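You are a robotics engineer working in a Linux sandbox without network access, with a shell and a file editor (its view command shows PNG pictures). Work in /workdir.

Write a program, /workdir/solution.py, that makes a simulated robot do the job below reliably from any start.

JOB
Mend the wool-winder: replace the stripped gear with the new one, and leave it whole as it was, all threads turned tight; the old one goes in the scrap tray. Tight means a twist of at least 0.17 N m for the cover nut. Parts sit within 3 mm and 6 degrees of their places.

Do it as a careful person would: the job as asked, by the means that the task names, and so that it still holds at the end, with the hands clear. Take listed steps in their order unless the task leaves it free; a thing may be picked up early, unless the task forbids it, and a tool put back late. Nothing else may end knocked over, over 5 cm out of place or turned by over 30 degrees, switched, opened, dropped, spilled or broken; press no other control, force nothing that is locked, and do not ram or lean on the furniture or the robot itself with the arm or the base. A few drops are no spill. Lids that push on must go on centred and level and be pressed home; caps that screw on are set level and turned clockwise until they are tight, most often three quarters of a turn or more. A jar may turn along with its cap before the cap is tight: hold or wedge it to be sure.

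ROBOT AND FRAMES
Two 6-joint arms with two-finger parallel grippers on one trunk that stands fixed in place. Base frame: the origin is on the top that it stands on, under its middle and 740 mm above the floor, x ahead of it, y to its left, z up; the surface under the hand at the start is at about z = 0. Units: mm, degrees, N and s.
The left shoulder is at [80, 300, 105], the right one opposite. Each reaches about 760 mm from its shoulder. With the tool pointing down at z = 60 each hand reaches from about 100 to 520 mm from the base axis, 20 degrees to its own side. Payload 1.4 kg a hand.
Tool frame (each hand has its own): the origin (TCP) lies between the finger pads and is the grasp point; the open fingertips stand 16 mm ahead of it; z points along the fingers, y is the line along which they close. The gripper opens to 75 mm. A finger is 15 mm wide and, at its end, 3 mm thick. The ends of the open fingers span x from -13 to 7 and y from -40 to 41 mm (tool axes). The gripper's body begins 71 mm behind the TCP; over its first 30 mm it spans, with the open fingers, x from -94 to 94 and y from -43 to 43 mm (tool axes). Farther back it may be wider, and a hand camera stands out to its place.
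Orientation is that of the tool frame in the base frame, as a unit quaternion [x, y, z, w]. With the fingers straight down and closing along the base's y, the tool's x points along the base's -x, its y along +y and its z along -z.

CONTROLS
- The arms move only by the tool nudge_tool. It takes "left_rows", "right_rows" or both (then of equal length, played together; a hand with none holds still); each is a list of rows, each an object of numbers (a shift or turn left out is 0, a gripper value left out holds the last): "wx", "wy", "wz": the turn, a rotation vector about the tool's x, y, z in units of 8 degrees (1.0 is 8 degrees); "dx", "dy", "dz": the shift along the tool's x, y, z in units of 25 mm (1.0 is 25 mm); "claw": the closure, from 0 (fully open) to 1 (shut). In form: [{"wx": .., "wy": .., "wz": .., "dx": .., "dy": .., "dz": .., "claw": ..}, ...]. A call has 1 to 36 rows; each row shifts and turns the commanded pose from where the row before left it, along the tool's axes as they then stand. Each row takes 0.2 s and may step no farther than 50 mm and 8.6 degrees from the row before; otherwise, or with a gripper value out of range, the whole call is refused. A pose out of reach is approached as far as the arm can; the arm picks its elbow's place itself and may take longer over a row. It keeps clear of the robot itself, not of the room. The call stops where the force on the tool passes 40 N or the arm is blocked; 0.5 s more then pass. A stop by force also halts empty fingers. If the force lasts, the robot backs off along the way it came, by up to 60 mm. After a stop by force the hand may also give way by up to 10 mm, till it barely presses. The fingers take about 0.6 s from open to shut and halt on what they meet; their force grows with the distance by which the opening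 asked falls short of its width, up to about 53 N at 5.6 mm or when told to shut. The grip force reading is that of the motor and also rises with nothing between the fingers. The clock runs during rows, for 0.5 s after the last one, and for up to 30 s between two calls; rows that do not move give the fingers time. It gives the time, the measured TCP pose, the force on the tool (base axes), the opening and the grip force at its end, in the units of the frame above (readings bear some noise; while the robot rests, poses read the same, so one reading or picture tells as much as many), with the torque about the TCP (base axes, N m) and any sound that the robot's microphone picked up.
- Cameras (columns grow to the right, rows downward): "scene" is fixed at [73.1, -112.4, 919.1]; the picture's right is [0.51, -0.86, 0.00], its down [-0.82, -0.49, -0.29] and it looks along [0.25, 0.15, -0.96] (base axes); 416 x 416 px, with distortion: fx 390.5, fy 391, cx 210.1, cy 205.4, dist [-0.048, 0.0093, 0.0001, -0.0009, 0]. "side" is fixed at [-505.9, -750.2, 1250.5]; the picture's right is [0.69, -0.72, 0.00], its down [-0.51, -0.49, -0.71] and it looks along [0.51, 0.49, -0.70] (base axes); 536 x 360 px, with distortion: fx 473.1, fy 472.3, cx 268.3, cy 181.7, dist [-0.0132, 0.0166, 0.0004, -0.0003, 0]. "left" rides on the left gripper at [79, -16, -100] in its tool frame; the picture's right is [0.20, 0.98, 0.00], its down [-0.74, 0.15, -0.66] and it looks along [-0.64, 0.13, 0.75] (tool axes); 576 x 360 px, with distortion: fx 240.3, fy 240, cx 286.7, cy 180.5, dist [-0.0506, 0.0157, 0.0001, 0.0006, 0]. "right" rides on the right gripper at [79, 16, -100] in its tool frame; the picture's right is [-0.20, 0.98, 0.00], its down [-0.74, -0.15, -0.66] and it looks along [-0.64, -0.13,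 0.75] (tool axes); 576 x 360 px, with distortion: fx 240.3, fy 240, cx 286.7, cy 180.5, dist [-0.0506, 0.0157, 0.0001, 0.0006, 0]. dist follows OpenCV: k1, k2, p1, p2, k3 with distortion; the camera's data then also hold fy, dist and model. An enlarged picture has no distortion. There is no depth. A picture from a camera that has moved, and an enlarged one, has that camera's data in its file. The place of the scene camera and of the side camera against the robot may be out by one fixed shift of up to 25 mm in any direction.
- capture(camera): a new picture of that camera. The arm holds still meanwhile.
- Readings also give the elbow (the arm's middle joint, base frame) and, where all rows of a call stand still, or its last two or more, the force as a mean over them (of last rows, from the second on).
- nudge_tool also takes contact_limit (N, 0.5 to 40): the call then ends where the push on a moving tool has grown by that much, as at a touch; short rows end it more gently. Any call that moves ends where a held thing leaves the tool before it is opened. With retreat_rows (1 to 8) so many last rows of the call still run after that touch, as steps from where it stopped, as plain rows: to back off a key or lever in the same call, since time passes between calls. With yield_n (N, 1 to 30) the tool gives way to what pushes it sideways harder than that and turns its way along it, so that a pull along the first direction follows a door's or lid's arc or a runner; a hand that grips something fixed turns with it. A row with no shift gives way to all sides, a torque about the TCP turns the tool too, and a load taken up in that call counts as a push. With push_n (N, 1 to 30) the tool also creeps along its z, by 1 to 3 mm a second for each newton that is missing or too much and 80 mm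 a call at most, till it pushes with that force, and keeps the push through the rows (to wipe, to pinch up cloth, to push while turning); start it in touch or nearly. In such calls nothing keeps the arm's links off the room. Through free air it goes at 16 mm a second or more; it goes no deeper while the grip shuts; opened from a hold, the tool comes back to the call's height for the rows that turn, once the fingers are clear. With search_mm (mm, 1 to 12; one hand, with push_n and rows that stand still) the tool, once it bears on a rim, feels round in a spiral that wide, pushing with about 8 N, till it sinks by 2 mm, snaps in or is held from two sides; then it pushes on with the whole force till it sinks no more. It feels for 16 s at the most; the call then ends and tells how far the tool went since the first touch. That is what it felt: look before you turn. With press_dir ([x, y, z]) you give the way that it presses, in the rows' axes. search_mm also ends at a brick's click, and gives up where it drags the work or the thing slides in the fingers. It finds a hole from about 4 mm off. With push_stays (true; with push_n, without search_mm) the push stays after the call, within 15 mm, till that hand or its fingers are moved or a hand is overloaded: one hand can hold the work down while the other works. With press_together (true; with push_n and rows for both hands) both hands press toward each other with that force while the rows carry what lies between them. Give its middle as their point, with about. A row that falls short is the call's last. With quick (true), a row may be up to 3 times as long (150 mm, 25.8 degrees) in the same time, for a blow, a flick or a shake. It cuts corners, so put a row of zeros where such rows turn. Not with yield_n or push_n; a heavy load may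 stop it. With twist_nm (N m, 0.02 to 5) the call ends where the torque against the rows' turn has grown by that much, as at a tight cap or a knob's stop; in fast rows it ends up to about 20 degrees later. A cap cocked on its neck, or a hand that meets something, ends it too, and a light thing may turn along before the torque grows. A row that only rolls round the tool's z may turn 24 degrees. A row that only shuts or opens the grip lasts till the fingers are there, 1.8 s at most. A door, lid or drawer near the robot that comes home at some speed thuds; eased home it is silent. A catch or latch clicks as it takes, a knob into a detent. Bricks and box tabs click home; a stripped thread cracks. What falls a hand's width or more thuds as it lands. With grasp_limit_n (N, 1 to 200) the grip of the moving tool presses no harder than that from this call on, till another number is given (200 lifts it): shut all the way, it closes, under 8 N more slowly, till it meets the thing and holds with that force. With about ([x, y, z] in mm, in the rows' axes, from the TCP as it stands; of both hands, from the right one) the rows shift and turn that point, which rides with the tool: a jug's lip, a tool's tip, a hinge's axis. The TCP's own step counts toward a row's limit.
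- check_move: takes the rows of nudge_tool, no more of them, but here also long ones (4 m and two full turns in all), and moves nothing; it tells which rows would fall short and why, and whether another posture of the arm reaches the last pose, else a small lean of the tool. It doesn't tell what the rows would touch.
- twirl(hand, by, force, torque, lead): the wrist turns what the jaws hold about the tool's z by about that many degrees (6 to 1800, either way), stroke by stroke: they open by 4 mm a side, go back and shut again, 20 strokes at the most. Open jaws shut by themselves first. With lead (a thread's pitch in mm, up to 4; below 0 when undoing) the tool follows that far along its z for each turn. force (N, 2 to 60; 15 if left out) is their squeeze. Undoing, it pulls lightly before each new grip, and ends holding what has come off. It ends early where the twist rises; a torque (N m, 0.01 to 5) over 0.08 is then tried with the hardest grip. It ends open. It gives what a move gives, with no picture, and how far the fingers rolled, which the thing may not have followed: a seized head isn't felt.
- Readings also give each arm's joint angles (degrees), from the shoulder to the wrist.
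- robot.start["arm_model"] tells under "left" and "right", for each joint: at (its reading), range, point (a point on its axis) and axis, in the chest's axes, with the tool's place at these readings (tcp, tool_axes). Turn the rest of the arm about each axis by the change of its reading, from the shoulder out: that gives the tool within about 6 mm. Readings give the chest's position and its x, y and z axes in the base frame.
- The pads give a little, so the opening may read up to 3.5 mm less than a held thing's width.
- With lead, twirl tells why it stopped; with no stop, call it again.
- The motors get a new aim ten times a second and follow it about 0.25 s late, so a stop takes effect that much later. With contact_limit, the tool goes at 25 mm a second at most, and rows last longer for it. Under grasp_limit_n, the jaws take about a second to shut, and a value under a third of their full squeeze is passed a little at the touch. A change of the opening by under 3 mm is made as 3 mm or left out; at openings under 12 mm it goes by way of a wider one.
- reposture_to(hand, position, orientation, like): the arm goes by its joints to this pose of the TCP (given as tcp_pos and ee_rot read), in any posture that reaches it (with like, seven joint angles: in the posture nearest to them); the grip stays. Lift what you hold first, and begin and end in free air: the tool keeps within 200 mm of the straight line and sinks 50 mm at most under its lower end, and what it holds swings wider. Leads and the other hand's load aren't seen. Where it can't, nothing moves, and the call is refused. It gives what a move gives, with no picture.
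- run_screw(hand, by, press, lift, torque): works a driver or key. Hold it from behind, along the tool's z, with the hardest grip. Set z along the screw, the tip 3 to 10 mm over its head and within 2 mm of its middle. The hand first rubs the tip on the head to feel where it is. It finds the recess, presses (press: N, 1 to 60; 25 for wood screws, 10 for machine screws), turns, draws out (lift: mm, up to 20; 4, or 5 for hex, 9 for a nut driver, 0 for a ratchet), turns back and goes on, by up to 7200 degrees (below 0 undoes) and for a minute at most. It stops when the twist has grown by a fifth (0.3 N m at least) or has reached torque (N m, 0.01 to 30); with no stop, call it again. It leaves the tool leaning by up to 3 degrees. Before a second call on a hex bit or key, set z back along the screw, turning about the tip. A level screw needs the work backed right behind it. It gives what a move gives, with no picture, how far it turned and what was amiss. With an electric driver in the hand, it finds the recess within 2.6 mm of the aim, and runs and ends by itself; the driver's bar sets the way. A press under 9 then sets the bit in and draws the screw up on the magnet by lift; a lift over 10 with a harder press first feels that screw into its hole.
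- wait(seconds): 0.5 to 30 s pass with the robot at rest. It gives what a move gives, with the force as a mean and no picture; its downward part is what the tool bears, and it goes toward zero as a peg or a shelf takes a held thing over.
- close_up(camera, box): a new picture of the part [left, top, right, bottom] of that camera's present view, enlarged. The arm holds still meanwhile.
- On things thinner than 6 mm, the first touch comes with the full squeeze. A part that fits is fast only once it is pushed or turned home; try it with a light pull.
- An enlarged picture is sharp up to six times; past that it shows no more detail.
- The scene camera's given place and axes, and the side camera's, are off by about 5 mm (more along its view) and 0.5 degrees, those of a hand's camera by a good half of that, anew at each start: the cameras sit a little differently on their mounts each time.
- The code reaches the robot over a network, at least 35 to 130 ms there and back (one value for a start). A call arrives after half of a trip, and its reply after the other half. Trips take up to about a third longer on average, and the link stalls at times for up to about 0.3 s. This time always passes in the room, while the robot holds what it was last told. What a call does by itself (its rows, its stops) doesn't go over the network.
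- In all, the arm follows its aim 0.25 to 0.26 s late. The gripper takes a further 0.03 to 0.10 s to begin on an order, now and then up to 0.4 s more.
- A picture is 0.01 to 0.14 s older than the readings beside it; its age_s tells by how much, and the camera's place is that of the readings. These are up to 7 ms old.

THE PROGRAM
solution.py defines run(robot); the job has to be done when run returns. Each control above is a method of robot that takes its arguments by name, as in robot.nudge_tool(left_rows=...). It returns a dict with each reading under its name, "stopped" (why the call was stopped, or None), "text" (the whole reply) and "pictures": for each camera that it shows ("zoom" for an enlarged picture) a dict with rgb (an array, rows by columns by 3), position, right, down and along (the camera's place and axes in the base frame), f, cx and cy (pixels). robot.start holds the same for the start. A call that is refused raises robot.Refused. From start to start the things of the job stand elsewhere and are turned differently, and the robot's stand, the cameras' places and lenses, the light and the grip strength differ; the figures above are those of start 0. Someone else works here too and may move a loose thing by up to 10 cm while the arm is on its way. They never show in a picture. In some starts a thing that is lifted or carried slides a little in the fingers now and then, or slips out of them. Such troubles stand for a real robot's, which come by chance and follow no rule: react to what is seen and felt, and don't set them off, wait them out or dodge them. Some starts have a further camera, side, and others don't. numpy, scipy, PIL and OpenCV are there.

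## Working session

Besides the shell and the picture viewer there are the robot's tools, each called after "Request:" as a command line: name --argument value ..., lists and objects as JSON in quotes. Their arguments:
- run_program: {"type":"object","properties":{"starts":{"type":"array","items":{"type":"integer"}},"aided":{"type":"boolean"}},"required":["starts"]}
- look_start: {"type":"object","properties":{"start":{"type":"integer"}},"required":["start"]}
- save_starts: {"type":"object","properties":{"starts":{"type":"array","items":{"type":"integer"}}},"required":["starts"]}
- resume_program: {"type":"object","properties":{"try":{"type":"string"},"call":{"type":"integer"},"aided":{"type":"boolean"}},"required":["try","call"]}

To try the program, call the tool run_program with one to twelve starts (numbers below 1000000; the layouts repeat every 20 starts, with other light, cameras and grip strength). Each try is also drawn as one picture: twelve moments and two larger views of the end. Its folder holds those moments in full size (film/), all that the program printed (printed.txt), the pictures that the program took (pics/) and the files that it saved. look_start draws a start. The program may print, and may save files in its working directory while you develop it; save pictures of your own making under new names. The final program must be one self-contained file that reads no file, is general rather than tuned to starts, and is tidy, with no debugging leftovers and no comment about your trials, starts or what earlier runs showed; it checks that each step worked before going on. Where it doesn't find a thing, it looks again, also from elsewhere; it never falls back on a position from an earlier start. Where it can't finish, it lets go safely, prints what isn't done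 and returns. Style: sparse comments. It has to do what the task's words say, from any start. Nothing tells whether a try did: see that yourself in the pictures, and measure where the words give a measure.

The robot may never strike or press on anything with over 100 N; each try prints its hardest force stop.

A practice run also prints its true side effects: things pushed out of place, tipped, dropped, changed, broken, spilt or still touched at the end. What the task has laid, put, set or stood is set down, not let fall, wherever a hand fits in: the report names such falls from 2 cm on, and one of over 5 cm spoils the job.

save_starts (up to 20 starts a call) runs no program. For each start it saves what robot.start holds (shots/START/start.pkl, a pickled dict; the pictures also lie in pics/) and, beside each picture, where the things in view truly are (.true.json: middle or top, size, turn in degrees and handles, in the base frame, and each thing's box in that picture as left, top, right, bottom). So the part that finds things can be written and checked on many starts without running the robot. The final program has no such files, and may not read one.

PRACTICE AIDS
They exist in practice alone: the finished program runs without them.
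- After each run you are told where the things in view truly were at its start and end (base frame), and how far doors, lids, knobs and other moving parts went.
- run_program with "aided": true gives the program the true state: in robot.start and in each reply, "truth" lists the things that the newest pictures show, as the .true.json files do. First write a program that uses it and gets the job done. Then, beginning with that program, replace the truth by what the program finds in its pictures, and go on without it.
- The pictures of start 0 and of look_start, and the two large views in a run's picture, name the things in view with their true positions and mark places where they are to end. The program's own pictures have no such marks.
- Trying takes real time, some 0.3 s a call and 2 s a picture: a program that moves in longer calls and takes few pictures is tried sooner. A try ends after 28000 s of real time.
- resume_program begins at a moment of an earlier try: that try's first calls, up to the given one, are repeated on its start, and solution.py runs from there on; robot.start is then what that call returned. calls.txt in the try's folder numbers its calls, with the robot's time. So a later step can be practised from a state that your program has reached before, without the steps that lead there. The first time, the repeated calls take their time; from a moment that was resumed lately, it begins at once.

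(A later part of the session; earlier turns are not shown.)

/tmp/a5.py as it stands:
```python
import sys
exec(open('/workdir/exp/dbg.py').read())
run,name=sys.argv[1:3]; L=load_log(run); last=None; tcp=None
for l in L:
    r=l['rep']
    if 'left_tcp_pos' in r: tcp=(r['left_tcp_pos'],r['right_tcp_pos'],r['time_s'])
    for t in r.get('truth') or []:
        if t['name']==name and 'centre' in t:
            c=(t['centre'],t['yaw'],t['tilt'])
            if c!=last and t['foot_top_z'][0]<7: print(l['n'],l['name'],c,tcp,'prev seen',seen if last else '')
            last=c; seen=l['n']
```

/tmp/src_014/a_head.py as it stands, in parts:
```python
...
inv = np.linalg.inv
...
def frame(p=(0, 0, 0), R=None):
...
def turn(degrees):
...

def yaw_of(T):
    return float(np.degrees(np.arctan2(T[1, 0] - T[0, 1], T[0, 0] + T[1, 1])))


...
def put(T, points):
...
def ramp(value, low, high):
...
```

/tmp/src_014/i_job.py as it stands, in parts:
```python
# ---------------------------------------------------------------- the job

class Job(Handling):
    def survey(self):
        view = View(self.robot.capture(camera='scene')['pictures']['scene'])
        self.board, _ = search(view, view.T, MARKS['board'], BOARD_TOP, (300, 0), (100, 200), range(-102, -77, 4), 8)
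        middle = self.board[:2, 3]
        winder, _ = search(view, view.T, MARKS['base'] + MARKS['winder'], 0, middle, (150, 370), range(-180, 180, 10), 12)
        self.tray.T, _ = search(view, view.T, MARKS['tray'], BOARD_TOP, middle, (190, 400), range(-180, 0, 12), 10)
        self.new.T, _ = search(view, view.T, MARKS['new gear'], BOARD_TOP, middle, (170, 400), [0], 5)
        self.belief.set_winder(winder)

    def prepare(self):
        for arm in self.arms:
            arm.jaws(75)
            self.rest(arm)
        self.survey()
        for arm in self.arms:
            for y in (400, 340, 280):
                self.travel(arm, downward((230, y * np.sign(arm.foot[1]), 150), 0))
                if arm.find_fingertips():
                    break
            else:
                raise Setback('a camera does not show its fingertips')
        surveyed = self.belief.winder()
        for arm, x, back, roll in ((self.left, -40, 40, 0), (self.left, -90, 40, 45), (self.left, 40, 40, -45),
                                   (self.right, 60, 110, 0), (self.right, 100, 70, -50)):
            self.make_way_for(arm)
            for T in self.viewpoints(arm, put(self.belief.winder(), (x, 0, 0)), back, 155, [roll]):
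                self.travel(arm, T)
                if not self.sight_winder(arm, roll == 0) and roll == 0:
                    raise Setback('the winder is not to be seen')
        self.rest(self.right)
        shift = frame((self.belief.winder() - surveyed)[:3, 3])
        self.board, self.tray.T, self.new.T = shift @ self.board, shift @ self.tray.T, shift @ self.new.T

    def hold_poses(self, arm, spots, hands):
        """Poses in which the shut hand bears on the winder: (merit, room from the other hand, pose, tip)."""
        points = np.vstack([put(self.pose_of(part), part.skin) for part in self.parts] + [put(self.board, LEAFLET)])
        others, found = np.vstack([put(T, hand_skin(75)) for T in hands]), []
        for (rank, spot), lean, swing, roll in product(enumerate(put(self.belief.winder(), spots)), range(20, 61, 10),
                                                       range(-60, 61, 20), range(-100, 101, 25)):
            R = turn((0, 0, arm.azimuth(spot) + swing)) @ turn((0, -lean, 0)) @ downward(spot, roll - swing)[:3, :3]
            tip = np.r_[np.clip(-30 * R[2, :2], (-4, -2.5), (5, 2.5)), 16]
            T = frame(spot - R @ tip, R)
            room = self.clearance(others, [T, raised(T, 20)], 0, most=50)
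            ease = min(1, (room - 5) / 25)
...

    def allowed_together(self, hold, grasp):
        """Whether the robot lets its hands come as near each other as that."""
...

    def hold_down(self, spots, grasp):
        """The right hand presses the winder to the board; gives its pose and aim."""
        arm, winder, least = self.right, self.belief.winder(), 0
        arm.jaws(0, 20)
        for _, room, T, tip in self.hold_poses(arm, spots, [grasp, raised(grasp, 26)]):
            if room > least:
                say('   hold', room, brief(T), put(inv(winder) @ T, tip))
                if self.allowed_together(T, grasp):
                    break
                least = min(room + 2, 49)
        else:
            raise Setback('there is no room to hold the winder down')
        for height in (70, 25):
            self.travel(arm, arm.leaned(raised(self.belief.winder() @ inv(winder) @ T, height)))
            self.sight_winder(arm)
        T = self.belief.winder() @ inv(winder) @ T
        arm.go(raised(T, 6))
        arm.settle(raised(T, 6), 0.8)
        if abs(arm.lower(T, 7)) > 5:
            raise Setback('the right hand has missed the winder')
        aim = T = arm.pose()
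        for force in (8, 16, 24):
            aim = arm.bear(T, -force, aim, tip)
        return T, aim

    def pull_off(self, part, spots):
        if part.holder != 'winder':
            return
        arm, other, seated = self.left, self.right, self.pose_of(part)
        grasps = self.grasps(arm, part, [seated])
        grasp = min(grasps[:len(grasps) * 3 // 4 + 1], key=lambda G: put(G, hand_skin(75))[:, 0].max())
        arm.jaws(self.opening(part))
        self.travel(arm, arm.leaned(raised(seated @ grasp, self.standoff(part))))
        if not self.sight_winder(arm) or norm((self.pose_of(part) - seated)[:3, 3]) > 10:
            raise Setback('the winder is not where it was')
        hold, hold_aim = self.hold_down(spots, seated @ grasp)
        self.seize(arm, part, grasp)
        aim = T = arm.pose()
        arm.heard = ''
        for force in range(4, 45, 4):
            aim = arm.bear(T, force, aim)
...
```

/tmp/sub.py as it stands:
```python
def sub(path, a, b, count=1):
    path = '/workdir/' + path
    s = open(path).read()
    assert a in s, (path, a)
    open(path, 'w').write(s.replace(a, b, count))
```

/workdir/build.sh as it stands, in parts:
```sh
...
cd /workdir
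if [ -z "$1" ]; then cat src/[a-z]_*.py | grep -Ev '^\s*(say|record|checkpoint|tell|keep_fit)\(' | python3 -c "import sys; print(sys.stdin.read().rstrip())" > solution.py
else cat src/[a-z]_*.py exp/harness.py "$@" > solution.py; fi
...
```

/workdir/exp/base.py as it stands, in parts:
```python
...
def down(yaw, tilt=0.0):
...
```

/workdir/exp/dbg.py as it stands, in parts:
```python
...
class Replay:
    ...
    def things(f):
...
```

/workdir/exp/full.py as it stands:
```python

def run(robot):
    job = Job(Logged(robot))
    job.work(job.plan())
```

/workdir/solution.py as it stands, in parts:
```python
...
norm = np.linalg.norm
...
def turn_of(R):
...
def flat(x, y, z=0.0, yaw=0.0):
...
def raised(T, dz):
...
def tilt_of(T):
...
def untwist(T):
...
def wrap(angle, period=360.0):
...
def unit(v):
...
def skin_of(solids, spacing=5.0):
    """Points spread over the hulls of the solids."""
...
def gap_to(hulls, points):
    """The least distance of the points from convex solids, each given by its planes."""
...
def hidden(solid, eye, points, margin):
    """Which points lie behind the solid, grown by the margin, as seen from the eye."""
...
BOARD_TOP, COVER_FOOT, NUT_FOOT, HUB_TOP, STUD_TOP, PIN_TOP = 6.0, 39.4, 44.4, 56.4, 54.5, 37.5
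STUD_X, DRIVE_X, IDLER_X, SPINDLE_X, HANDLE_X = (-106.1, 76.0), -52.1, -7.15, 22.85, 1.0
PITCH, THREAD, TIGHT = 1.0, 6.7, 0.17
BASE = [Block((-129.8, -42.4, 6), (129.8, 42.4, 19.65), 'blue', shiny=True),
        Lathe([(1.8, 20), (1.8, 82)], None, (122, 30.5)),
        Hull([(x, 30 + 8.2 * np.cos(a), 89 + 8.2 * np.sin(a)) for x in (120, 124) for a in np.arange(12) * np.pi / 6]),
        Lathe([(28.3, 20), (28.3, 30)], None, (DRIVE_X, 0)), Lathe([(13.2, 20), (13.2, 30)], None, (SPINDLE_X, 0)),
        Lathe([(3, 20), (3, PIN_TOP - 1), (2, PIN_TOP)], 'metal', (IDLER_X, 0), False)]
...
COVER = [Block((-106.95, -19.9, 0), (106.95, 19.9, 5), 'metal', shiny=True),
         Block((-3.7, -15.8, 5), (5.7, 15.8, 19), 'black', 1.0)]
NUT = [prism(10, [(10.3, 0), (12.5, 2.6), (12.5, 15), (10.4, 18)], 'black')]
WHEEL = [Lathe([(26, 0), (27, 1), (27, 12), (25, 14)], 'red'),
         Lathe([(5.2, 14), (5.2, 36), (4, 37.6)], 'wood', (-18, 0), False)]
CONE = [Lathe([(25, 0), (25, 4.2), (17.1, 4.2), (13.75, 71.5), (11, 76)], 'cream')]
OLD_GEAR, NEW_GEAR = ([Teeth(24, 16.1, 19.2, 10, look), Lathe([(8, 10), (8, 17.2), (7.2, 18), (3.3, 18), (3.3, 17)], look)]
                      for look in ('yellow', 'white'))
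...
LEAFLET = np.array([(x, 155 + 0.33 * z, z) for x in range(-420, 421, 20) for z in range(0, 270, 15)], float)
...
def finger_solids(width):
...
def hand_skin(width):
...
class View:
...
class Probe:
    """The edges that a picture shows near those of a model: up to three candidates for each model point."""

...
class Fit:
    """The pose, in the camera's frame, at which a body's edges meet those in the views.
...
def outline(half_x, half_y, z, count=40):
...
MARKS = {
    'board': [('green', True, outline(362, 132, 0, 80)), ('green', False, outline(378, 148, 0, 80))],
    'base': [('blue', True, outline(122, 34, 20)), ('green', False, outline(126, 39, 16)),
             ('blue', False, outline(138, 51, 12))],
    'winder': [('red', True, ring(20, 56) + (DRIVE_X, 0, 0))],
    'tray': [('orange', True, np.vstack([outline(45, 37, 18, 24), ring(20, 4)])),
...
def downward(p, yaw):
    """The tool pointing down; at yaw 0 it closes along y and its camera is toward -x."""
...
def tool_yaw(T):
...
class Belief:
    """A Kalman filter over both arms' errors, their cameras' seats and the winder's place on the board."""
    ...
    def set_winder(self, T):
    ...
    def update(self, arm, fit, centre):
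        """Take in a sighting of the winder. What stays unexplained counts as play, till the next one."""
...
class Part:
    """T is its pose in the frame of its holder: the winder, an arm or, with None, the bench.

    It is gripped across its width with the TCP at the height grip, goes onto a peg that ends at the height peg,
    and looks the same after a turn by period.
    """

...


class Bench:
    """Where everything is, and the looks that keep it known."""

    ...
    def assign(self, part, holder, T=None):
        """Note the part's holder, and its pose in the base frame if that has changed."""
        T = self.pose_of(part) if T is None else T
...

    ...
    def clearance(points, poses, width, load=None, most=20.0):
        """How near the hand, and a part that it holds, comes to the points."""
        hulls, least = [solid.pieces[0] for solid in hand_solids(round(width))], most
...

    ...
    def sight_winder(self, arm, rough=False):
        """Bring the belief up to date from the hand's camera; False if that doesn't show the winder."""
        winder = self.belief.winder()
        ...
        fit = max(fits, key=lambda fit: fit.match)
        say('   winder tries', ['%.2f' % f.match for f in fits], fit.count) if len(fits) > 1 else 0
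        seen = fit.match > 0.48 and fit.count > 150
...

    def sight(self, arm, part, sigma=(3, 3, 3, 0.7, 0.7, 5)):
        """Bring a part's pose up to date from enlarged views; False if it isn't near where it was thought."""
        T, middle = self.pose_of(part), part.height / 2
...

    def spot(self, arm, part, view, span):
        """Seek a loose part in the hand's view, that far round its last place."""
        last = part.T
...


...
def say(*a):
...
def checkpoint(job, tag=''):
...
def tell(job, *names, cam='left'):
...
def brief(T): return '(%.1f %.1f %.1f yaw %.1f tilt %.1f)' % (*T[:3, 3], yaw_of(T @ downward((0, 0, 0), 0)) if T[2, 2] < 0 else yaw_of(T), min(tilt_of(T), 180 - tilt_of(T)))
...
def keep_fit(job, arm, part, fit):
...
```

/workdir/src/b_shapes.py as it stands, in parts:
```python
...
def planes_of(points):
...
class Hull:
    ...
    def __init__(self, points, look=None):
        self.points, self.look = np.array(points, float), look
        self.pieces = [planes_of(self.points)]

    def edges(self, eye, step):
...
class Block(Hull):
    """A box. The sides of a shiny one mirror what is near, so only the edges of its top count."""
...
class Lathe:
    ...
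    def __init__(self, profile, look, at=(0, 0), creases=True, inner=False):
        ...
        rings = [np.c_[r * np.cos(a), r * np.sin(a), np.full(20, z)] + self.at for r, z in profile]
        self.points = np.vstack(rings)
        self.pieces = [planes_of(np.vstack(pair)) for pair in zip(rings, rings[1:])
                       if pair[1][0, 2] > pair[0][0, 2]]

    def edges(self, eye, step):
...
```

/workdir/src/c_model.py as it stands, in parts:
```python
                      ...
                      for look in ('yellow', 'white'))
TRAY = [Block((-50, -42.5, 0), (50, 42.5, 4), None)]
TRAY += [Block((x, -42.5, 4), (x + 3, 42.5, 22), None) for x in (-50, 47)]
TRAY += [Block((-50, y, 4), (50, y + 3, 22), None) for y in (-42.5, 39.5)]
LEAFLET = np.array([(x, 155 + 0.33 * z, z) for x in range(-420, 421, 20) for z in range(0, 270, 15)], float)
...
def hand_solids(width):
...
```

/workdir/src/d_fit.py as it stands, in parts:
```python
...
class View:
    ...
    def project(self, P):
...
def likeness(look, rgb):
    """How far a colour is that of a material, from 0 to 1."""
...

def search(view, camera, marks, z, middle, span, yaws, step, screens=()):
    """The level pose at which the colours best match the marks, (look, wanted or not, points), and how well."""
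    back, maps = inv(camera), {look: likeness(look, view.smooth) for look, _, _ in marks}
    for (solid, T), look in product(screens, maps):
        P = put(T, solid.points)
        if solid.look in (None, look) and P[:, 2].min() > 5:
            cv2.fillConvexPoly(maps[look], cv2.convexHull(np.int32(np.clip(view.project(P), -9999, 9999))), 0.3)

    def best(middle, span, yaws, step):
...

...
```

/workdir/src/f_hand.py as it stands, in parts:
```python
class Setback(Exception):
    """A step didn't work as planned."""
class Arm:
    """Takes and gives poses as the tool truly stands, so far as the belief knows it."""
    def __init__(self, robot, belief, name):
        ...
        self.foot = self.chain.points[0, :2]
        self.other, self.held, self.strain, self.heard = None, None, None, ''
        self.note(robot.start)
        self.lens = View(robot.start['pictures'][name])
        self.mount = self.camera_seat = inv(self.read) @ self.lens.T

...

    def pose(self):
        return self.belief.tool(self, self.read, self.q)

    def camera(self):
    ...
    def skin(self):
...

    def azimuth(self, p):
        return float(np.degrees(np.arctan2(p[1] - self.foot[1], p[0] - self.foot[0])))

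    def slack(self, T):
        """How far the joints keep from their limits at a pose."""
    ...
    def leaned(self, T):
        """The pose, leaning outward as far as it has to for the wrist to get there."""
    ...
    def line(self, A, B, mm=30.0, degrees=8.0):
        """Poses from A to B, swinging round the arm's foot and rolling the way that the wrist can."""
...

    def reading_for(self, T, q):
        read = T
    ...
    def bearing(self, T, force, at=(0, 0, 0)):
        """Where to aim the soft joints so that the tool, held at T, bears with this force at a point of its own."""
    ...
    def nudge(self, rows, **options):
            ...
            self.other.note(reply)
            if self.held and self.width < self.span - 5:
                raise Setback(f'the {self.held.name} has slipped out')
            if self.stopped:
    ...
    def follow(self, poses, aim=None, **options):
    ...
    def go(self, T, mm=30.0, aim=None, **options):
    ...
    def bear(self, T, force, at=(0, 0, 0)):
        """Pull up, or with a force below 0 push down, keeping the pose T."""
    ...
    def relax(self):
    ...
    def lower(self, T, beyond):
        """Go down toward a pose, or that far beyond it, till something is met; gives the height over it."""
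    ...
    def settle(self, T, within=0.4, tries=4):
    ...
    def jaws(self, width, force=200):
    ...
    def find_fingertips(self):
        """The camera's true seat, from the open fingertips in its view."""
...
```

```bash
cd /workdir && cat /tmp/a1.py | head -20; python3 /tmp/a1.py 014_start25 84 90; python3 /tmp/a5.py 014_start25 "winding cone" | head; grep -A22 "\[87\]" runs/014_start25/dev.txt | cut -c1-150; python3 /tmp/a1.py 014_start24 494 501; python3 /tmp/a5.py 014_start24 "gear cover" | head -20
```

```text
import sys
exec(open('/workdir/exp/dbg.py').read())
run=sys.argv[1]; a,b=int(sys.argv[2]),int(sys.argv[3]); h=sys.argv[4] if len(sys.argv)>4 else 'left'
L={l['n']:l for l in load_log(run)}
for n in range(a,b+1):
    l=L[n]; r=l['rep']
    if h+'_tcp_pos' not in r or l['name']!='nudge_tool': print(n,l['name']); continue
    rows=l['kw'].get(h+'_rows') or []
    S=np.eye(4)
    for w in rows: S=S@twist(np.array([w.get(k,0) for k in ('dx','dy','dz','wx','wy','wz')])*(25,25,25,8,8,8))
    T=tool_of(r,h)
    print(n,len(rows),untwist(S),'claw %.2f'%rows[-1]['claw'] if rows and 'claw' in rows[-1] else '',{k:v for k,v in l['kw'].items() if 'rows' not in k},'| t%.1f'%r['time_s'],T[:3,3],'yaw %.0f'%tool_yaw(T),'F',r[h+'_force'],'M',r[h+'_wrist_torque'],'w',r[h+'_grip_width'],(r['stopped'] or '')[:40],r.get('heard') or '')
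84 0 [0. 0. 0. 0. 0. 0.]  {} | t115.5 [250.4  86.  118.9] yaw 16 F [0.6, 0.5, -0.6] M [0.01, 0.0, -0.03] w 30.1  
85 0 [0. 0. 0. 0. 0. 0.]  {} | t120.8 [250.4  86.  118.9] yaw 16 F [0.5, -0.3, -1.2] M [-0.05, -0.03, 0.0] w 30.1  
86 close_up
87 14 [-56.75 288.81  34.37  -1.36  -2.88   0.01]  {} | t124.4 [222.8 376.8 103.9] yaw 16 F [0.6, -0.7, 0.0] M [0.03, 0.01, -0.04] w 3.5 stopped in row 13 (left hand): the held  
88 capture
89 1 [0. 0. 0. 0. 0. 0.] claw 0.82 {'grasp_limit_n': 200} | t125.3 [222.6 376.8 104. ] yaw 16 F [-0.5, -0.6, -0.5] M [-0.01, -0.01, 0.0] w 13.4  
90 10 [  0.09  -0.4  -25.     0.    -0.    -0.  ]  {'contact_limit': 10} | t127.9 [223.  377.7 128.7] yaw 16 F [-0.2, -1.0, -0.3] M [0.0, -0.01, -0.01] w 13.4  
87 nudge_tool ([223.0, 303.0, 25.0], 7.0, 100) ([222.8, 376.8, 103.9], [220.0, -499.4, 145.4], 124.4) prev seen 86
203 nudge_tool ([226.0, 304.0, 24.0], 17.0, 99) ([239.3, 300.7, 51.0], [220.0, -499.2, 149.6], 386.9) prev seen 202
205 nudge_tool ([226.0, 304.0, 24.0], 16.0, 99) ([241.4, 300.5, 53.9], [220.0, -499.2, 149.6], 388.1) prev seen 204
206 capture ([226.0, 304.0, 24.0], 17.0, 99) ([241.4, 300.5, 53.9], [220.0, -499.2, 149.6], 388.1) prev seen 205
207 nudge_tool ([226.0, 305.0, 24.0], 16.0, 99) ([240.3, 300.8, 74.3], [220.0, -499.2, 149.6], 390.7) prev seen 206
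211 nudge_tool ([224.0, 305.0, 24.0], 13.0, 99) ([233.4, 303.8, 53.6], [220.0, -499.2, 149.6], 394.3) prev seen 210
213 nudge_tool ([225.0, 305.0, 24.0], 16.0, 99) ([233.4, 304.0, 74.4], [220.0, -499.2, 149.6], 396.9) prev seen 212
215 nudge_tool ([225.0, 306.0, 24.0], 16.0, 99) ([230.8, 304.4, 49.8], [220.0, -499.2, 149.6], 399.2) prev seen 214
217 nudge_tool ([225.0, 306.0, 24.0], 15.0, 99) ([232.2, 304.5, 53.0], [220.0, -499.2, 149.6], 400.3) prev seen 216
221 nudge_tool ([225.0, 306.0, 24.0], 16.0, 99) ([230.4, 304.2, 49.2], [220.0, -499.2, 149.6], 405.4) prev seen 220
      [87] stopped in row 13 (left hand): the held thing left the tool; the commanded pose is now the measured one heard=None
SETBACK the cone has slipped out
      truth winder base [249.0, 111.0, 52.0] -73.0 0 [6.0, 97.0]
      truth gear cover [245.0, 125.0, 48.0] -73.0 0 [39.0, 58.0]
      truth drive gear [234.0, 161.0, 38.0] -73.0 0 [20.0, 56.0]
      truth new gear [202.0, -89.0, 15.0] 99.0 0 [6.0, 24.0]
      truth spindle gear [256.0, 89.0, 38.0] -61.0 0 [20.0, 56.0]
      truth cover nut [218.0, 212.0, 53.0] -73.0 0 [44.0, 62.0]
      truth cover nut [272.0, 38.0, 53.0] -73.0 0 [44.0, 62.0]
      truth hand wheel [234.0, 161.0, 65.0] -73.0 0 [46.0, 84.0]
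      truth winding cone [223.0, 303.0, 25.0] 7.0 100 [-15.0, 65.0]
      truth stripped gear [247.0, 117.0, 29.0] -66.0 0 [20.0, 38.0]
      truth scrap None -90.0 None None
      truth scrap tray [330.0, -229.0, 17.0] -90.0 0 [6.0, 28.0]
      truth project board [270.0, 66.0, 3.0] -90.0 0 [0.0, 6.0]
      truth winder leaflet [534.0, 131.0, 133.0] -90.0 0 [0.0, 265.0]
== checkpoint 88 setback t=124
== checkpoint 88 dropped cone t=124
===== pull_off cone n 91 t 129 08:08:21
== checkpoint 91 pull_off t=129
===== pull_off hand wheel n 91 t 129 08:08:21
   winder left 0.75 1794 [ 0.31  0.47 -0.43 -0.19 -0.14 -0.02] play [-0.27  0.05  0.22] (244.5 110.4 0.0 yaw -74.1 tilt 0.0)
   hold 26.256177393708462 (267.6 29.5 77.3 yaw 8.7 tilt 40.0) [76.  -0.  62.4]
494 close_up
495 close_up
496 close_up
497 close_up
498 capture
499 10 [  1.03  -0.04 -24.98   0.     0.     0.  ]  {'contact_limit': 10} | t798.4 [347.3 213.2  42.2] yaw 23 F [-0.1, 0.2, 0.1] M [0.0, -0.04, 0.0] w 0.0 stopped in row 1 (left hand): the held t 
500 capture
501 10 [  0.99  -0.01 -24.98   0.    -0.    -0.  ]  {'contact_limit': 10} | t801.1 [347.9 213.3  66.9] yaw 23 F [0.4, -0.4, -0.3] M [0.02, 0.01, 0.0] w 0.0  
335 nudge_tool ([347.0, 213.0, 16.0], -68.0, 0) ([347.7, 212.7, 28.1], [196.2, -478.1, 150.8], 641.7) prev seen 334
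490 nudge_tool ([347.0, 214.0, 16.0], -68.0, 0) ([347.3, 212.8, 27.6], [195.2, -478.8, 149.7], 796.1) prev seen 489
520 nudge_tool ([347.0, 215.0, 16.0], -68.0, 0) ([348.4, 214.9, 27.3], [195.4, -478.7, 149.7], 818.2) prev seen 519
```

```bash
cd /workdir
cat > /tmp/ed2.py <<'E'
import sys; sys.path.insert(0,'/tmp')
from sub import sub
sub('src/a_head.py','''def yaw_of(T):''','''def backed(T, mm):
    return T @ frame((0, 0, -mm))


def yaw_of(T):''')
sub('src/c_model.py','''TRAY = [Block((-50, -42.5, 0), (50, 42.5, 4), None)]
TRAY += [Block((x, -42.5, 4), (x + 3, 42.5, 22), None) for x in (-50, 47)]
TRAY += [Block((-50, y, 4), (50, y + 3, 22), None) for y in (-42.5, 39.5)]''','''TRAY = [Block((-50, -42.5, 0), (50, 42.5, 4), 'orange')]
TRAY += [Block((x, -42.5, 4), (x + 3, 42.5, 22), 'orange') for x in (-50, 47)]
TRAY += [Block((-50, y, 4), (50, y + 3, 22), 'orange') for y in (-42.5, 39.5)]''')
sub('src/b_shapes.py','''        self.points = np.vstack(rings)
        self.pieces = [planes_of(np.vstack(pair)) for pair in zip(rings, rings[1:])
                       if pair[1][0, 2] > pair[0][0, 2]]
''','''        self.points = np.vstack(rings)
        self.chunks = [np.vstack(pair) for pair in zip(rings, rings[1:]) if pair[1][0, 2] > pair[0][0, 2]]
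        self.pieces = [planes_of(chunk) for chunk in self.chunks]
''')
sub('src/b_shapes.py','''        self.pieces = [planes_of(self.points)]
''','''        self.chunks, self.pieces = [self.points], [planes_of(self.points)]
''')
sub('src/d_fit.py','''def search(view, camera, marks, z, middle, span, yaws, step, screens=()):
    """The level pose at which the colours best match the marks, (look, wanted or not, points), and how well."""
    back, maps = inv(camera), {look: likeness(look, view.smooth) for look, _, _ in marks}
    for (solid, T), look in product(screens, maps):
        P = put(T, solid.points)
        if solid.look in (None, look) and P[:, 2].min() > 5:
            cv2.fillConvexPoly(maps[look], cv2.convexHull(np.int32(np.clip(view.project(P), -9999, 9999))), 0.3)
''','''def colour_map(view, look, screens):
    """Where the view shows a material; what may be a known thing instead is left in doubt."""
    found = likeness(look, view.smooth)
    for solid, T in screens:
        P = put(T, solid.points)
        if solid.look in (None, look) and P[:, 2].min() > 5:
            cv2.fillConvexPoly(found, cv2.convexHull(np.int32(np.clip(view.project(P), -9999, 9999))), 0.3)
    return found


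def search(view, camera, marks, z, middle, span, yaws, step, screens=()):
    """The level pose at which the colours best match the marks, (look, wanted or not, points), and how well."""
    back, maps = inv(camera), {look: colour_map(view, look, screens) for look, _, _ in marks}
''')
sub('src/f_hand.py',"""        self.other, self.held, self.strain, self.heard = None, None, None, ''
""","""        self.other, self.held, self.gripped, self.strain, self.heard = None, None, 0.0, None, ''
""")
sub('src/f_hand.py',"""            if self.held and self.width < self.span - 5:
""","""            if self.emptied():
""")
sub('src/f_hand.py',"""    def pose(self):
        return self.belief""","""    def emptied(self):
        return self.held is not None and self.width < self.gripped - 4.5

    def pose(self):
        return self.belief""")
sub('src/f_hand.py',"""    def azimuth(self, p):""","""    def lowest(self, T, load=None):
        \"\"\"The least height of the hand at a pose, and of a part that it holds.\"\"\"
        points = [solid.points for solid in hand_solids(round(self.width))]
        return put(T, np.vstack(points + ([put(load.T, load.skin)] if load else [])))[:, 2].min()

    def azimuth(self, p):""")
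E
python3 /tmp/ed2.py
cat > src/d_outline.py <<'E'
class Sheet:
    """A view, made coarse, in three layers: the likeness to a material and the edges by their direction."""

    def __init__(self, view, camera, colours, point, cell):
        self.view, self.back = view, inv(camera)
        scale = min(1, put(self.back, point)[2] / view.f / cell)
        size = np.maximum(np.round(view.size * scale), 8).astype(int)
        self.scale = size / view.size
        small, colours = (cv2.resize(layer, tuple(size), interpolation=cv2.INTER_AREA) for layer in (view.smooth, colours))
        gx, gy = self.slopes(small)
        strength = (gx * gx + gy * gy).sum(2) + (0.06 * (small.mean(2) + 25)) ** 2
        self.layers = np.float32(np.dstack([colours - 0.3, (gx * gx - gy * gy).sum(2) / strength,
                                            2 * (gx * gy).sum(2) / strength]))

    @staticmethod
    def slopes(image):
        return cv2.Sobel(image, -1, 1, 0) / 8, cv2.Sobel(image, -1, 0, 1) / 8

    def pixels(self, points):
        return np.clip((self.view.project(put(self.back, points)) + 0.5) * self.scale - 0.5, -150, 600)

    def scores(self, chunks, shifts):
        """How well the shape of these convex chunks is met at each shift in pixels."""
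        corners = [self.pixels(chunk) for chunk in chunks]
        low, high = np.floor(np.vstack(corners).min(0)) - 4, np.ceil(np.vstack(corners).max(0)) + 5
        size = (high - low).astype(int)
        mask = np.zeros(4 * size[::-1], np.float32)
        for uv in corners:
            cv2.fillConvexPoly(mask, cv2.convexHull(np.int32(4 * (uv - low) + 2)), 1)
        mask = cv2.resize(mask, tuple(size), interpolation=cv2.INTER_AREA)
        band = cv2.dilate(mask, np.ones((5, 5))) - mask
        gx, gy = self.slopes(mask)
        weight = np.hypot(gx, gy) + 1e-6
        shape = np.dstack([mask / mask.sum() - band / band.sum(), (gx * gx - gy * gy) / weight / weight.sum(),
                           2 * gx * gy / weight / weight.sum()])
        first, last = shifts.min(0), shifts.max(0)
        window = cv2.warpAffine(self.layers, np.c_[np.eye(2), -low - first], tuple(size + last - first))
        met = cv2.dilate(cv2.matchTemplate(window, shape, cv2.TM_CCORR), np.ones((3, 3)))
        return met[shifts[:, 1] - first[1], shifts[:, 0] - first[0]]


def attitudes(tilts, step, yaws=(0,)):
    found = []
    for tilt, yaw in product(tilts, yaws):
        for a in np.linspace(0, 2 * np.pi, int(360 * np.sin(np.radians(tilt)) / step) + 1, endpoint=False):
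            found.append(turn(tilt * np.array([np.cos(a), np.sin(a), 0])) @ turn((0, 0, yaw)))
    return found


def match_shape(sheets, chunks, turns, middle, span, step, ground, most):
    """For each turn, how well a shape is met at best near the middle, and its pose there; the best first.

    Its lowest point is on the ground, or up to so much over it.
    """
    centre = (np.vstack(chunks).min(0) + np.vstack(chunks).max(0)) / 2
    spots = middle + np.array(list(product(*(np.arange(-(s // step), s // step + 1) * step for s in span))))
    shifts = [np.round(sheet.pixels(spots) - sheet.pixels(middle)).astype(int) for sheet in sheets]
    found = []
    for R in turns:
        turned = [(chunk - centre) @ R.T for chunk in chunks]
        air = spots[:, 2] + np.vstack(turned)[:, 2].min() - ground
        score = np.mean([sheet.scores([chunk + middle for chunk in turned], shift)
                         for sheet, shift in zip(sheets, shifts)], 0)
        score -= 0.06 * ramp(air, 3, 7) + 0.03 * (np.maximum(air - most, 0) + np.maximum(-3 - air, 0))
        spot = spots[score > score.max() - 0.003].mean(0)
        found.append((float(score.max()), frame(spot - R @ centre, R), spot))
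    return sorted(found, key=lambda item: -item[0])


E
tail -c 200 src/d_marks.py | cat -A | tail -4; tail -c 100 src/d_fit.py | cat -A | tail -4
```

```text
                 ('green', True, ring(27, 0))],$
}$
$
$
est(spot[:2], (1.5 * step, 1.5 * step), fine, step / 3)$
    return flat(*spot, yaw), float(score)$
$
$
```

```bash
cd /workdir && cat > src/g_bench.py <<'E'
# ---------------------------------------------------------------- the bench

class Part:
    """T is its pose in the frame of its holder: the winder, an arm or, with None, the bench.

    holds: the heights and widths at which it can be gripped, the usual one first. It goes onto a peg that ends
    at the height peg, and looks the same after a turn by period. It counts as lost till it is seen to rest well.
    """

    def __init__(self, name, solids, seat=np.eye(4), holds=((0, 0),), peg=0.0, period=360):
        self.name, self.solids, self.seat, self.holds, self.width = name, solids, seat, holds, holds[0][1]
        self.peg, self.period, self.holder, self.T, self.lost, self.fast = peg, period, 'winder', seat, False, False
        self.skin, self.hulls = skin_of(solids), [planes_of(solid.points) for solid in solids]
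        self.height, self.half = self.skin[:, 2].max(), np.abs(self.skin[:, :2]).max(0)
        self.long, self.look = self.half[0] > 2 * self.half[1], solids[0].look
        self.yaws = (90, 270) if self.long else range(0, 360, 10)
        plain = [solid for solid in solids if solid.look == self.look]
        self.chunks, body = [chunk for solid in plain for chunk in solid.chunks], skin_of(plain)
        inner, top = (0.85 * body + 0.15 * body.mean(0))[::len(body) // 50 + 1], body[0, 2]
        self.marks = [(self.look, True, inner), (self.look, False, outline(*self.half + 6 + top / 2, top / 2, 24))]

    def grasp(self, yaw, pitch=0, height=None):
        at = flat(HANDLE_X * self.long, 0, self.holds[0][0] if height is None else height, yaw)
        return at @ frame(R=turn((0, pitch, 0))) @ downward((0, 0, 10), 0)

    def standoff(self, grasp):
        """How far back from a grasp the fingertips are clear of the part."""
        return max(26, 24 - put(inv(grasp), self.skin)[:, 2].min())


class Bench:
    """Where everything is, and the looks that keep it known."""

    def __init__(self, robot):
        self.robot, self.belief = robot, Belief()
        self.left, self.right = self.arms = [Arm(robot, self.belief, name) for name in ('left', 'right')]
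        self.left.other, self.right.other = self.right, self.left
        self.base, self.tray = Part('base', BASE), Part('scrap tray', TRAY)
        self.cover = Part('cover', COVER, flat(np.mean(STUD_X), 0, COVER_FOOT), [(12.5, 9.5)], HUB_TOP)
        self.nuts = [Part('cover nut', NUT, flat(x, 0, NUT_FOOT), [(11, 24), (7, 24)], STUD_TOP, 36) for x in STUD_X]
        self.wheel = Part('hand wheel', WHEEL, flat(DRIVE_X, 0, 46.4), [(7.5, 53.5)], HUB_TOP)
        self.cone = Part('cone', CONE, flat(SPINDLE_X, 0, 46.4), [(38, 30)], HUB_TOP)
        self.old, self.new = (Part(name, solids, flat(IDLER_X, 0, 20, 7.5), [(17.2, 15.5), (8, 35)], PIN_TOP, 15)
                              for name, solids in (('stripped gear', OLD_GEAR), ('new gear', NEW_GEAR)))
        self.parts = [self.base, self.cover, *self.nuts, self.wheel, self.cone, self.old, self.new, self.tray]
        self.new.holder = self.tray.holder = None
        self.board = flat(0, 0, -999)

    def pose_of(self, part):
        if part.holder is None:
            return part.T
        return (self.belief.winder() if part.holder == 'winder' else part.holder.pose()) @ part.T

    def assign(self, part, holder, T=None):
        """Note the part's holder, and its pose in the base frame if that has changed."""
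        T = self.pose_of(part) if T is None else T
        for arm in self.arms:
            arm.held = part if arm is holder else None if arm.held is part else arm.held
        part.holder, part.T = holder, np.eye(4)
        part.T = inv(self.pose_of(part)) @ T

    def off_seat(self, part):
        """How far a part is beside its seat and over it, and how much it leans."""
        T = inv(self.belief.winder() @ part.seat) @ self.pose_of(part)
        beside = norm(T[:2, 3]) + part.long * part.half[0] * abs(T[1, 0])
        return beside, T[2, 3], tilt_of(T)

    def seated(self, part):
        beside, over, lean = self.off_seat(part)
        say('   seat %.1f %.1f %.1f' % (beside, over, lean))
        return max(beside, over) < 2.8 and lean < 4

    def on_peg(self, part):
        beside, over, lean = self.off_seat(part)
        return beside < 6 and lean < 12 and part.seat[2, 3] + over < part.peg - 0.5

    def in_tray(self, part):
        T = inv(self.tray.T) @ self.pose_of(part)
        return part.holder is None and (np.abs(put(T, part.skin)) < (50, 42.5, 30)).all()

    def on_board(self, points):
        return (np.abs(put(inv(self.board), points)[..., :2]) < (372, 142)).all(-1)

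    def obstacles(self, arm, skip=(), other_hand=True):
        points = [put(self.pose_of(part), part.skin) for part in self.parts
                  if part not in skip and part.holder is not arm]
        points += [arm.other.skin()] * other_hand
        return np.vstack(points + [put(self.board, LEAFLET)])

    @staticmethod
    def clearance(points, poses, width, load=None, most=20.0):
        """How near the hand, and a part that it holds, comes to the points."""
        hulls, least = [solid.pieces[0] for solid in hand_solids(round(width))], most
        for T in poses:
            local = (points - T[:3, 3]) @ T[:3, :3]
            near = local[local[:, 2] < 16 + most]
            near = near[(np.abs(near[:, :2]) < (100 + most, 70 + most)).all(1)]
            least = min(least, gap_to(hulls, near))
            if load:
                near = put(inv(load.T), local)
                least = min(least, gap_to(load.hulls, near[near[:, 2] > -most]))
        return least

    def screens(self, camera, parts):
        """All that may hide the parts from a camera, in that camera's frame."""
        back = inv(camera)
        found = [(solid, back @ self.pose_of(part)) for part in self.parts if part not in parts
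                 for solid in part.solids]
        return found + [(solid, back @ arm.pose()) for arm in self.arms for solid in finger_solids(round(arm.width))]

    def fit_winder(self, arm, rough=False):
        """The winder's fit in the hand's camera or None, the point where it is surest, and the whole view."""
        winder = self.belief.winder()
        parts = [part for part in self.parts if part.holder == 'winder']
        solids = [(solid, part.T) for part in parts for solid in part.solids]
        centre = np.clip(put(inv(winder), arm.pose()[:3, 3]), (-110, -40, 40), (110, 40, 40))
        views = arm.look([(put(winder, (x, 0, 30)), 100) for x in (-95, -10, 85)])
        screens, fits = self.screens(arm.camera(), parts), []
        for span in (0, 20, 130)[rough:]:
            guess = inv(arm.camera()) @ winder
            if span:
                found, _ = search(views[0], arm.camera(), MARKS['base'], 0, winder[:2, 3], (span, span),
                                  yaw_of(winder) + np.linspace(-1, 1, 13) * (6 + span / 4), 3 + span / 20)
                guess = Fit(views[:1], solids, inv(arm.camera()) @ found, [10, 10, 10, 5, 5, 5], screens, centre,
                            (16, 8, 3)).T
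            fits.append(Fit(views, solids, guess, [3, 3, 3, 1, 1, 1], screens, centre, (5, 2, 1)))
            if fits[-1].match > 0.6:
                break
        fit = max(fits, key=lambda fit: fit.match + 0.03 * (fit is fits[0]))
        say('   winder tries', ['%.2f' % f.match for f in fits], fit.count) if len(fits) > 1 else 0
        return fit if fit.match > 0.45 and fit.count > 150 else None, centre, views[0]

    def sight_winder(self, arm, rough=False):
        """Bring the belief up to date from the hand's camera; False if that doesn't show the winder."""
        fit, centre, view = self.fit_winder(arm, rough)
        if fit:
            self.belief.update(arm, fit, centre)
            self.look_round(arm, view)
        return fit is not None

    def sight(self, arm, part, sigma=(3, 3, 3, 0.7, 0.7, 5)):
        """Bring a part's pose up to date from enlarged views; False if it isn't near where it was thought."""
        T, middle = self.pose_of(part), part.height / 2
        spots = [(x, 0, 5) for x in (-80, 0, 80)] if part.long else [(0, 0, middle)]
        views = arm.look([(put(T, spot), 10 + 2 * np.hypot(part.half[1], middle)) for spot in spots], False)
        solids, screens = [(solid, np.eye(4)) for solid in part.solids], self.screens(arm.camera(), [part])

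        def best(shifts, phases, sigma, reaches):
            fits = [Fit(views, solids, inv(arm.camera()) @ T @ flat(*shift, yaw), sigma, screens, (0, 0, middle), reaches)
                    for shift, yaw in product(shifts, phases)]
            return max(fits, key=lambda fit: fit.match + 0.03 * (fit is fits[0]))

        phases = (0, -part.period / 3, part.period / 3) if part.period < 360 else (0,)
        fit = best([(0, 0, 0)], range(0, 360, 20) if part is self.wheel and part.lost else phases, sigma, (4, 1.8, 0.8))
        if fit.match < 0.66:
            wide = best(4 * np.vstack([np.eye(3), -np.eye(3)]), phases, np.maximum(sigma, (4, 4, 3, 3, 3, 4)), (6, 2.5, 0.8))
            say('   wide %.2f %.2f' % (fit.match, wide.match))
            fit = wide if wide.match > fit.match + 0.1 else fit
        say('   sight', self.robot.n, part.name, '%.2f' % fit.match, fit.count, untwist(inv(T) @ arm.camera() @ fit.T), brief(arm.camera() @ fit.T))
        keep_fit(self, arm, part, fit)
        seen = fit.match > 0.45 and fit.count > 20
        if seen:
            self.assign(part, part.holder, arm.camera() @ fit.T)
        return seen

    def marks_near(self, arm, part, view, span):
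        yaws = yaw_of(part.T) + (np.linspace(-1, 1, 13) * (6 + span / 3) if part.long else np.zeros(1))
        return search(view, arm.camera(), part.marks, BOARD_TOP * self.on_board(part.T[:3, 3]), part.T[:2, 3],
                      (span, span), yaws, 4, self.screens(arm.camera(), [part]))

    def spot(self, arm, part, view, span):
        """Seek a loose part in the hand's view, that far round its last place."""
        last, (part.T, score) = part.T, self.marks_near(arm, part, view, span)
        say('   spot', part.name, span, '%.2f' % score, brief(part.T), 'was', brief(last))
        if score > 0.25 and self.sight(arm, part, (5, 5, 5, 1, 1, 8)):
            return True
        part.T = last
        return False

    def look_round(self, arm, view):
        """Seek anew the loose parts that the view ought to show and doesn't."""
        for part in self.parts:
            if part.holder is None and not part.lost and part is not self.tray:
                P = put(inv(arm.camera()) @ part.T, [(0, 0, part.height / 2)])
                if (P[0, 2] > 50 and view.inside(view.project(P), 25)[0]
                        and not any(hidden(solid, inv(T)[:3, 3], put(inv(T), P), 8)[0]
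                                    for solid, T in self.screens(arm.camera(), [part]))
                        and self.marks_near(arm, part, view, 8)[1] < 0.2):
                    self.spot(arm, part, view, 120)

    def sheet(self, view, camera, part, point):
        """A view made ready for seeking a part's shape. Pale parts have much the colour of the table."""
        colours = colour_map(view, part.look, self.screens(camera, [part]))
        if part.look in ('cream', 'white', 'metal'):
            rays = view.rays(np.indices(view.size).T.reshape(-1, 2)) @ camera[:3, :3].T
            spots = camera[:3, 3] + rays * (BOARD_TOP - camera[2, 3]) / np.minimum(rays[:, 2:], -0.01)
            colours[~self.on_board(spots).reshape(colours.shape)] = 0.3
        return Sheet(view, camera, colours, point, part.half[1] / 10)


E
cat > src/h_handling.py <<'E'
# ---------------------------------------------------------------- handling

class Handling(Bench):
    """Ways, grasps and free places, and taking up and setting down."""

    def __init__(self, robot):
        super().__init__(robot)
        self.headroom, self.blocked = 0, []

    def way(self, arm, start, goal):
        """Poses of a way that goes up as little as clears everything, across and down."""
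        points = self.obstacles(arm)
        least = max(T[2, 3] + max(0, 24 + self.headroom - arm.lowest(T, arm.held)) for T in (start, goal))
        if not arm.held and norm((goal - start)[:2, 3]) > 60:
            least = max(least, 110)
        for height, aside in product(np.arange(least, 260, 8), (0, 90)):
            ends = []
            for T in (start, goal):
                over = arm.leaned(raised(T, height - T[2, 3]))
                if aside and norm((T - arm.other.pose())[:3, 3]) < 250:
                    ends.append([raised(T, 20), arm.leaned(frame((0, aside * np.sign(arm.foot[1]), 20)) @ over)])
                else:
                    ends.append([T, over])
            first, last = ends[0][1], ends[1][1]
            if (self.clearance(points, arm.line(first, last, 12), arm.width, arm.held, 40) > 7 + self.headroom / 2
                    and all(self.clearance(arm.other.skin() if A is start or A is goal else points, arm.line(A, B, 12),
                                           arm.width, arm.held) > 4 for A, B in ends)):
                if arm.held and not aside and not self.headroom:
                    low = self.sagging(arm, [first] + arm.line(first, last, 20), points, start, goal)
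                    return arm.through([start, low[0]]) + low[1:] + arm.through([low[-1], goal])
                return arm.through([start, *ends[0], *ends[1][::-1], goal])
        raise Setback('there is no free way')

    def sagging(self, arm, poses, points, start, goal):
        """The poses of a carry, each as low as is clear, with gentle slopes between them."""
        needs = []
        for T in poses:
            while arm.lowest(T, arm.held) > 30 and self.clearance(points, [raised(T, -6)], arm.width, arm.held) > 16:
                T = raised(T, -6)
            needs.append(T[2, 3])
        needs[0], needs[-1] = max(needs[0], start[2, 3]), max(needs[-1], goal[2, 3])
        spots = np.array([T[:2, 3] for T in poses])
        heights = (needs - 0.7 * np.maximum(norm(spots[:, None] - spots, axis=2) - 20, 0)).max(1)
        return [raised(T, z - T[2, 3]) for T, z in zip(poses, heights)]

    def travel(self, arm, goal):
        start = arm.pose()
        near = norm((goal - start)[:2, 3]) < 15 and norm(turn_of(inv(start) @ goal)) < 10
        poses = arm.line(start, goal) if near else self.way(arm, start, goal)
        if not arm.follow([arm.leaned(T) for T in poses[:-1]] + [goal]) or norm((arm.pose() - goal)[:3, 3]) > 12:
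            self.headroom = 20
            raise Setback('the hand was stopped on its way')

    def rest(self, arm):
        side = np.sign(arm.foot[1])
        self.travel(arm, downward((210, side * 490, 150), side * 50))

    def make_way_for(self, arm):
        if abs(arm.other.pose()[1, 3]) < 470 or arm.other.pose()[2, 3] < 140:
            self.rest(arm.other)

    def viewpoints(self, arm, point, back, z, rolls):
        points = self.obstacles(arm, other_hand=False)
        poses = [downward(put(flat(point[0], point[1], z, yaw), (-back, 0, 0)), yaw)
                 for yaw in arm.azimuth(point) + np.array(rolls)]
        return [T for T in map(arm.leaned, poses) if norm(T[:2, 3] - arm.foot) > 110 and arm.slack(T) > 2
                and self.clearance(points, [T], arm.width, arm.held) > 6]

    @staticmethod
    def reaches(arm, T):
        return 100 < norm(T[:2, 3] - arm.foot) < 440

    @staticmethod
    def opening(width):
        return min(75, width + 20)

    def ease(self, arm, T, width, points):
        """How well the open hand gets to a pose and back from it: 1 with room to spare, below 0 not at all."""
        room = self.clearance(points, [backed(T, mm) for mm in (0, 12, 25)], self.opening(width))
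        return min(1, (room - 1.5) / 8, (min(arm.slack(T), arm.slack(raised(T, 20))) - 2) / 6)

    def easiest(self, arm, part, options):
        """Of the options, each with the tool's poses that it calls for, those that serve, the best first."""
        points, found = self.obstacles(arm, [part]), []
        for option, poses in options:
            ease = min(self.ease(arm, T, part.width, points) for T in poses)
            roll = max(abs(wrap(tool_yaw(T) - arm.azimuth(T[:3, 3]))) for T in poses)
            if ease > 0:
                found.append((ease - roll / 1000, option))
        if not found:
            part.lost = part.holder is not arm
            raise Setback(f'the hand has no room at the {part.name}')
        return [option for _, option in sorted(found, key=lambda item: -item[0])]

    def grasps(self, arm, part, places):
        """The grasps, in the part's frame, that serve at all these poses of it."""
        return self.easiest(arm, part, [(grasp, [T @ grasp for T in places]) for grasp in map(part.grasp, part.yaws)])

    def free_places(self, part, near, more=(), users=()):
        """Poses where the part stands clear of all else and in the users' reach, the handiest first.

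        They lie on the board or, for the parts that show up on wood, on the table just beyond its left end.
        """
        def cells(points):
            index = np.clip(np.round(points[..., 1::-1] / 4 + (37, 130)), 0, (74, 225)).astype(int)
            return index[..., 0], index[..., 1]

        back, surface, empty = inv(self.board), np.zeros((75, 226), np.uint8), np.ones((75, 226), np.uint8)
        surface[4:-4, 39:-4] = 1
        surface[4:-4, 1:35] = part in (self.wheel, self.cover, *self.nuts)
        for other, T in [(other, self.pose_of(other)) for other in self.parts if other is not part] + list(more):
            empty[cells(put(back @ T, other.skin))] = 0
        inside, free = (4 * cv2.distanceTransform(area, cv2.DIST_L2, 5) for area in (surface, empty))
        spots = np.array([(x, y, -BOARD_TOP * (x < -370)) for x in range(-504, 361, 12) for y in range(-132, 133, 12)])
        for user in users:
            spots = spots[np.abs(norm(put(self.board, spots)[:, :2] - user.foot, axis=1) - 300) < 130]
        rim, found = part.skin[part.skin[:, 2] < 3][::3], []
        wanted = {self.cone: 65, self.cover: 25}.get(part, 40)
        for swing in range(-90, 91, 15) if part.long else [0]:
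            yaw = yaw_of(back @ self.pose_of(part)) + swing
            under = cells(spots[:, None] + rim @ turn((0, 0, yaw)).T)
            room, edge = free[under].min(1), inside[under].min(1)
            cost = norm(put(self.board, spots)[:, :2] - near, axis=1) + 6 * np.maximum(wanted - room, 0)
            cost += 4 * np.maximum(25 - edge, 0) - spots[:, 2] * (40 if part.long else 10) + abs(swing) / 3
            found += [(cost[k], self.board @ flat(*spots[k], yaw)) for k in np.flatnonzero((room > 14) & (edge > 5))]
        return [T for _, T in sorted(found, key=lambda item: item[0])]

    def roomy_place(self, part, near, users, kept):
        """The handiest free place at which each user's hand has room, or None."""
        points = [np.vstack([self.obstacles(arm, [part], False)] + [put(T, other.skin) for other, T in kept])
                  for arm in users]

        def handiest(arm, around, T):
            grasp, width = (inv(part.T), arm.gripped) if part.holder is arm else (part.grasp(90), part.width)
            turns = [arm.azimuth(T[:3, 3]) + roll - tool_yaw(T @ grasp) for roll in (0, 70, -70)]
            options = [T @ flat(0, 0, 0, yaw) for yaw in turns] if part.period < 360 or part.lost > part.long else [T]
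            return max(((self.ease(arm, P @ grasp, width, around), P) for P in options), key=lambda item: item[0])

        best, best_ease = None, 0
        for rank, T in enumerate(self.free_places(part, near, kept, users)):
            found = [handiest(arm, around, T) for arm, around in zip(users, points)]
            if min(ease for ease, _ in found) > best_ease:
                best, best_ease = found[0][1], min(ease for ease, _ in found)
            if best_ease > max(0, 0.999 - rank / 100):
                break
        return best

    def parking(self, arm, shared=False):
        """A place for what the arm holds that leaves room for the cover and for passing the gears between the arms."""
        part, kept = arm.held, list(self.blocked)
        if tilt_of(part.T) < 160:
            return self.righting(arm)
        if not shared and part not in (self.old, self.new) and self.new.holder != 'winder':
            place = self.roomy_place(self.new, (250, -40), self.arms, kept)
            kept += [(self.wheel, place)] * (place is not None)
        if self.cover.holder == self.old.holder == 'winder':
            place = self.roomy_place(self.cover, self.belief.winder()[:2, 3], [self.left], kept)
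            kept += [(self.cover, place)] * (place is not None)
        for count in range(len(kept), -1, -1):
            place = self.roomy_place(part, self.pose_of(part)[:2, 3], [arm] + [arm.other] * shared, kept[:count])
            if place is not None:
                return place
        raise Setback(f'there is no room for the {part.name}')

    def righting(self, arm):
        """A place for a part that is held askew: upright if the hand can lean so far, else on its side."""
        part, points, options = arm.held, self.obstacles(arm), []
        for pitch in range(-54, 55, 3):
            T = frame(R=turn((0, pitch, 0))) @ downward((0, 0, 0), 0)
            body, tilt = put(T @ part.T, part.skin), tilt_of(T @ part.T)
            T = frame(-np.r_[body.mean(0)[:2], body[:, 2].min()]) @ T
            if arm.lowest(T) > 2.5:
                options.append((tilt if tilt < 30 else 30 + abs(tilt - 92), T))
        near = arm.foot + 290 * unit(arm.pose()[:2, 3] - arm.foot)
        places = self.free_places(part, near, self.blocked, [arm])[:150:8]
        for (cost, T), place, roll in product(sorted(options, key=lambda item: item[0]), places, (0, 60, -60, 95, -95)):
            tool = flat(*place[:3, 3], arm.azimuth(place[:3, 3]) + roll) @ T
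            outward = (tool @ part.T)[:2, 2] @ unit(place[:2, 3] - arm.foot)
            if ((cost < 30 or outward < 0.2) and self.clearance(points, [tool], arm.width, part) > 14
                    and self.ease(arm, tool, arm.gripped, points) > 0.6):
                say('   righting', cost, roll, brief(tool), 'part tilt %.0f' % tilt_of(tool @ part.T))
                return tool @ part.T
        raise Setback(f'there is no room for the {part.name}')

    def locate(self, arm, part):
        arm.jaws(75)
        for T in self.viewpoints(arm, part.T[:3, 3], 40, 130, (0, 60, -60, 105, -105))[:2]:
            self.travel(arm, T)
            view = arm.look()[0]
            if self.spot(arm, part, view, 16) or self.spot(arm, part, view, 130):
                return self.look_round(arm, view)
        part.lost = True
        raise Setback(f'the {part.name} is not to be seen')

    def approach(self, arm, part, grasp, width):
        """Bring the open fingers round a part, by sight."""
        arm.jaws(self.opening(width))
        for _ in range(2):
            thought = self.pose_of(part)
            self.travel(arm, arm.leaned(backed(thought @ grasp, part.standoff(grasp))))
            if part.lost:
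                self.sight(arm, part, (3, 3, 3, 4, 4, 5))
            elif not (self.sight_winder(arm) if part.holder == 'winder' else self.sight(arm, part)):
                raise Setback(f'the {part.name} is not where it was')
            if norm((self.pose_of(part) - thought)[:3, 3]) < 6:
                break
        T = self.pose_of(part) @ grasp
        self.travel(arm, arm.leaned(backed(T, part.standoff(grasp) - 5)))
        for _ in range(3):
            arm.go(T, 4, contact_limit=8)
            if (arm.pose() - T)[2, 3] < 3:
                break
        else:
            part.lost = True
            raise Setback(f'the hand does not get down to the {part.name}')
        if not arm.stopped:
            arm.settle(T)
        say('   at grasp', untwist(inv(T) @ arm.pose()), arm.force)

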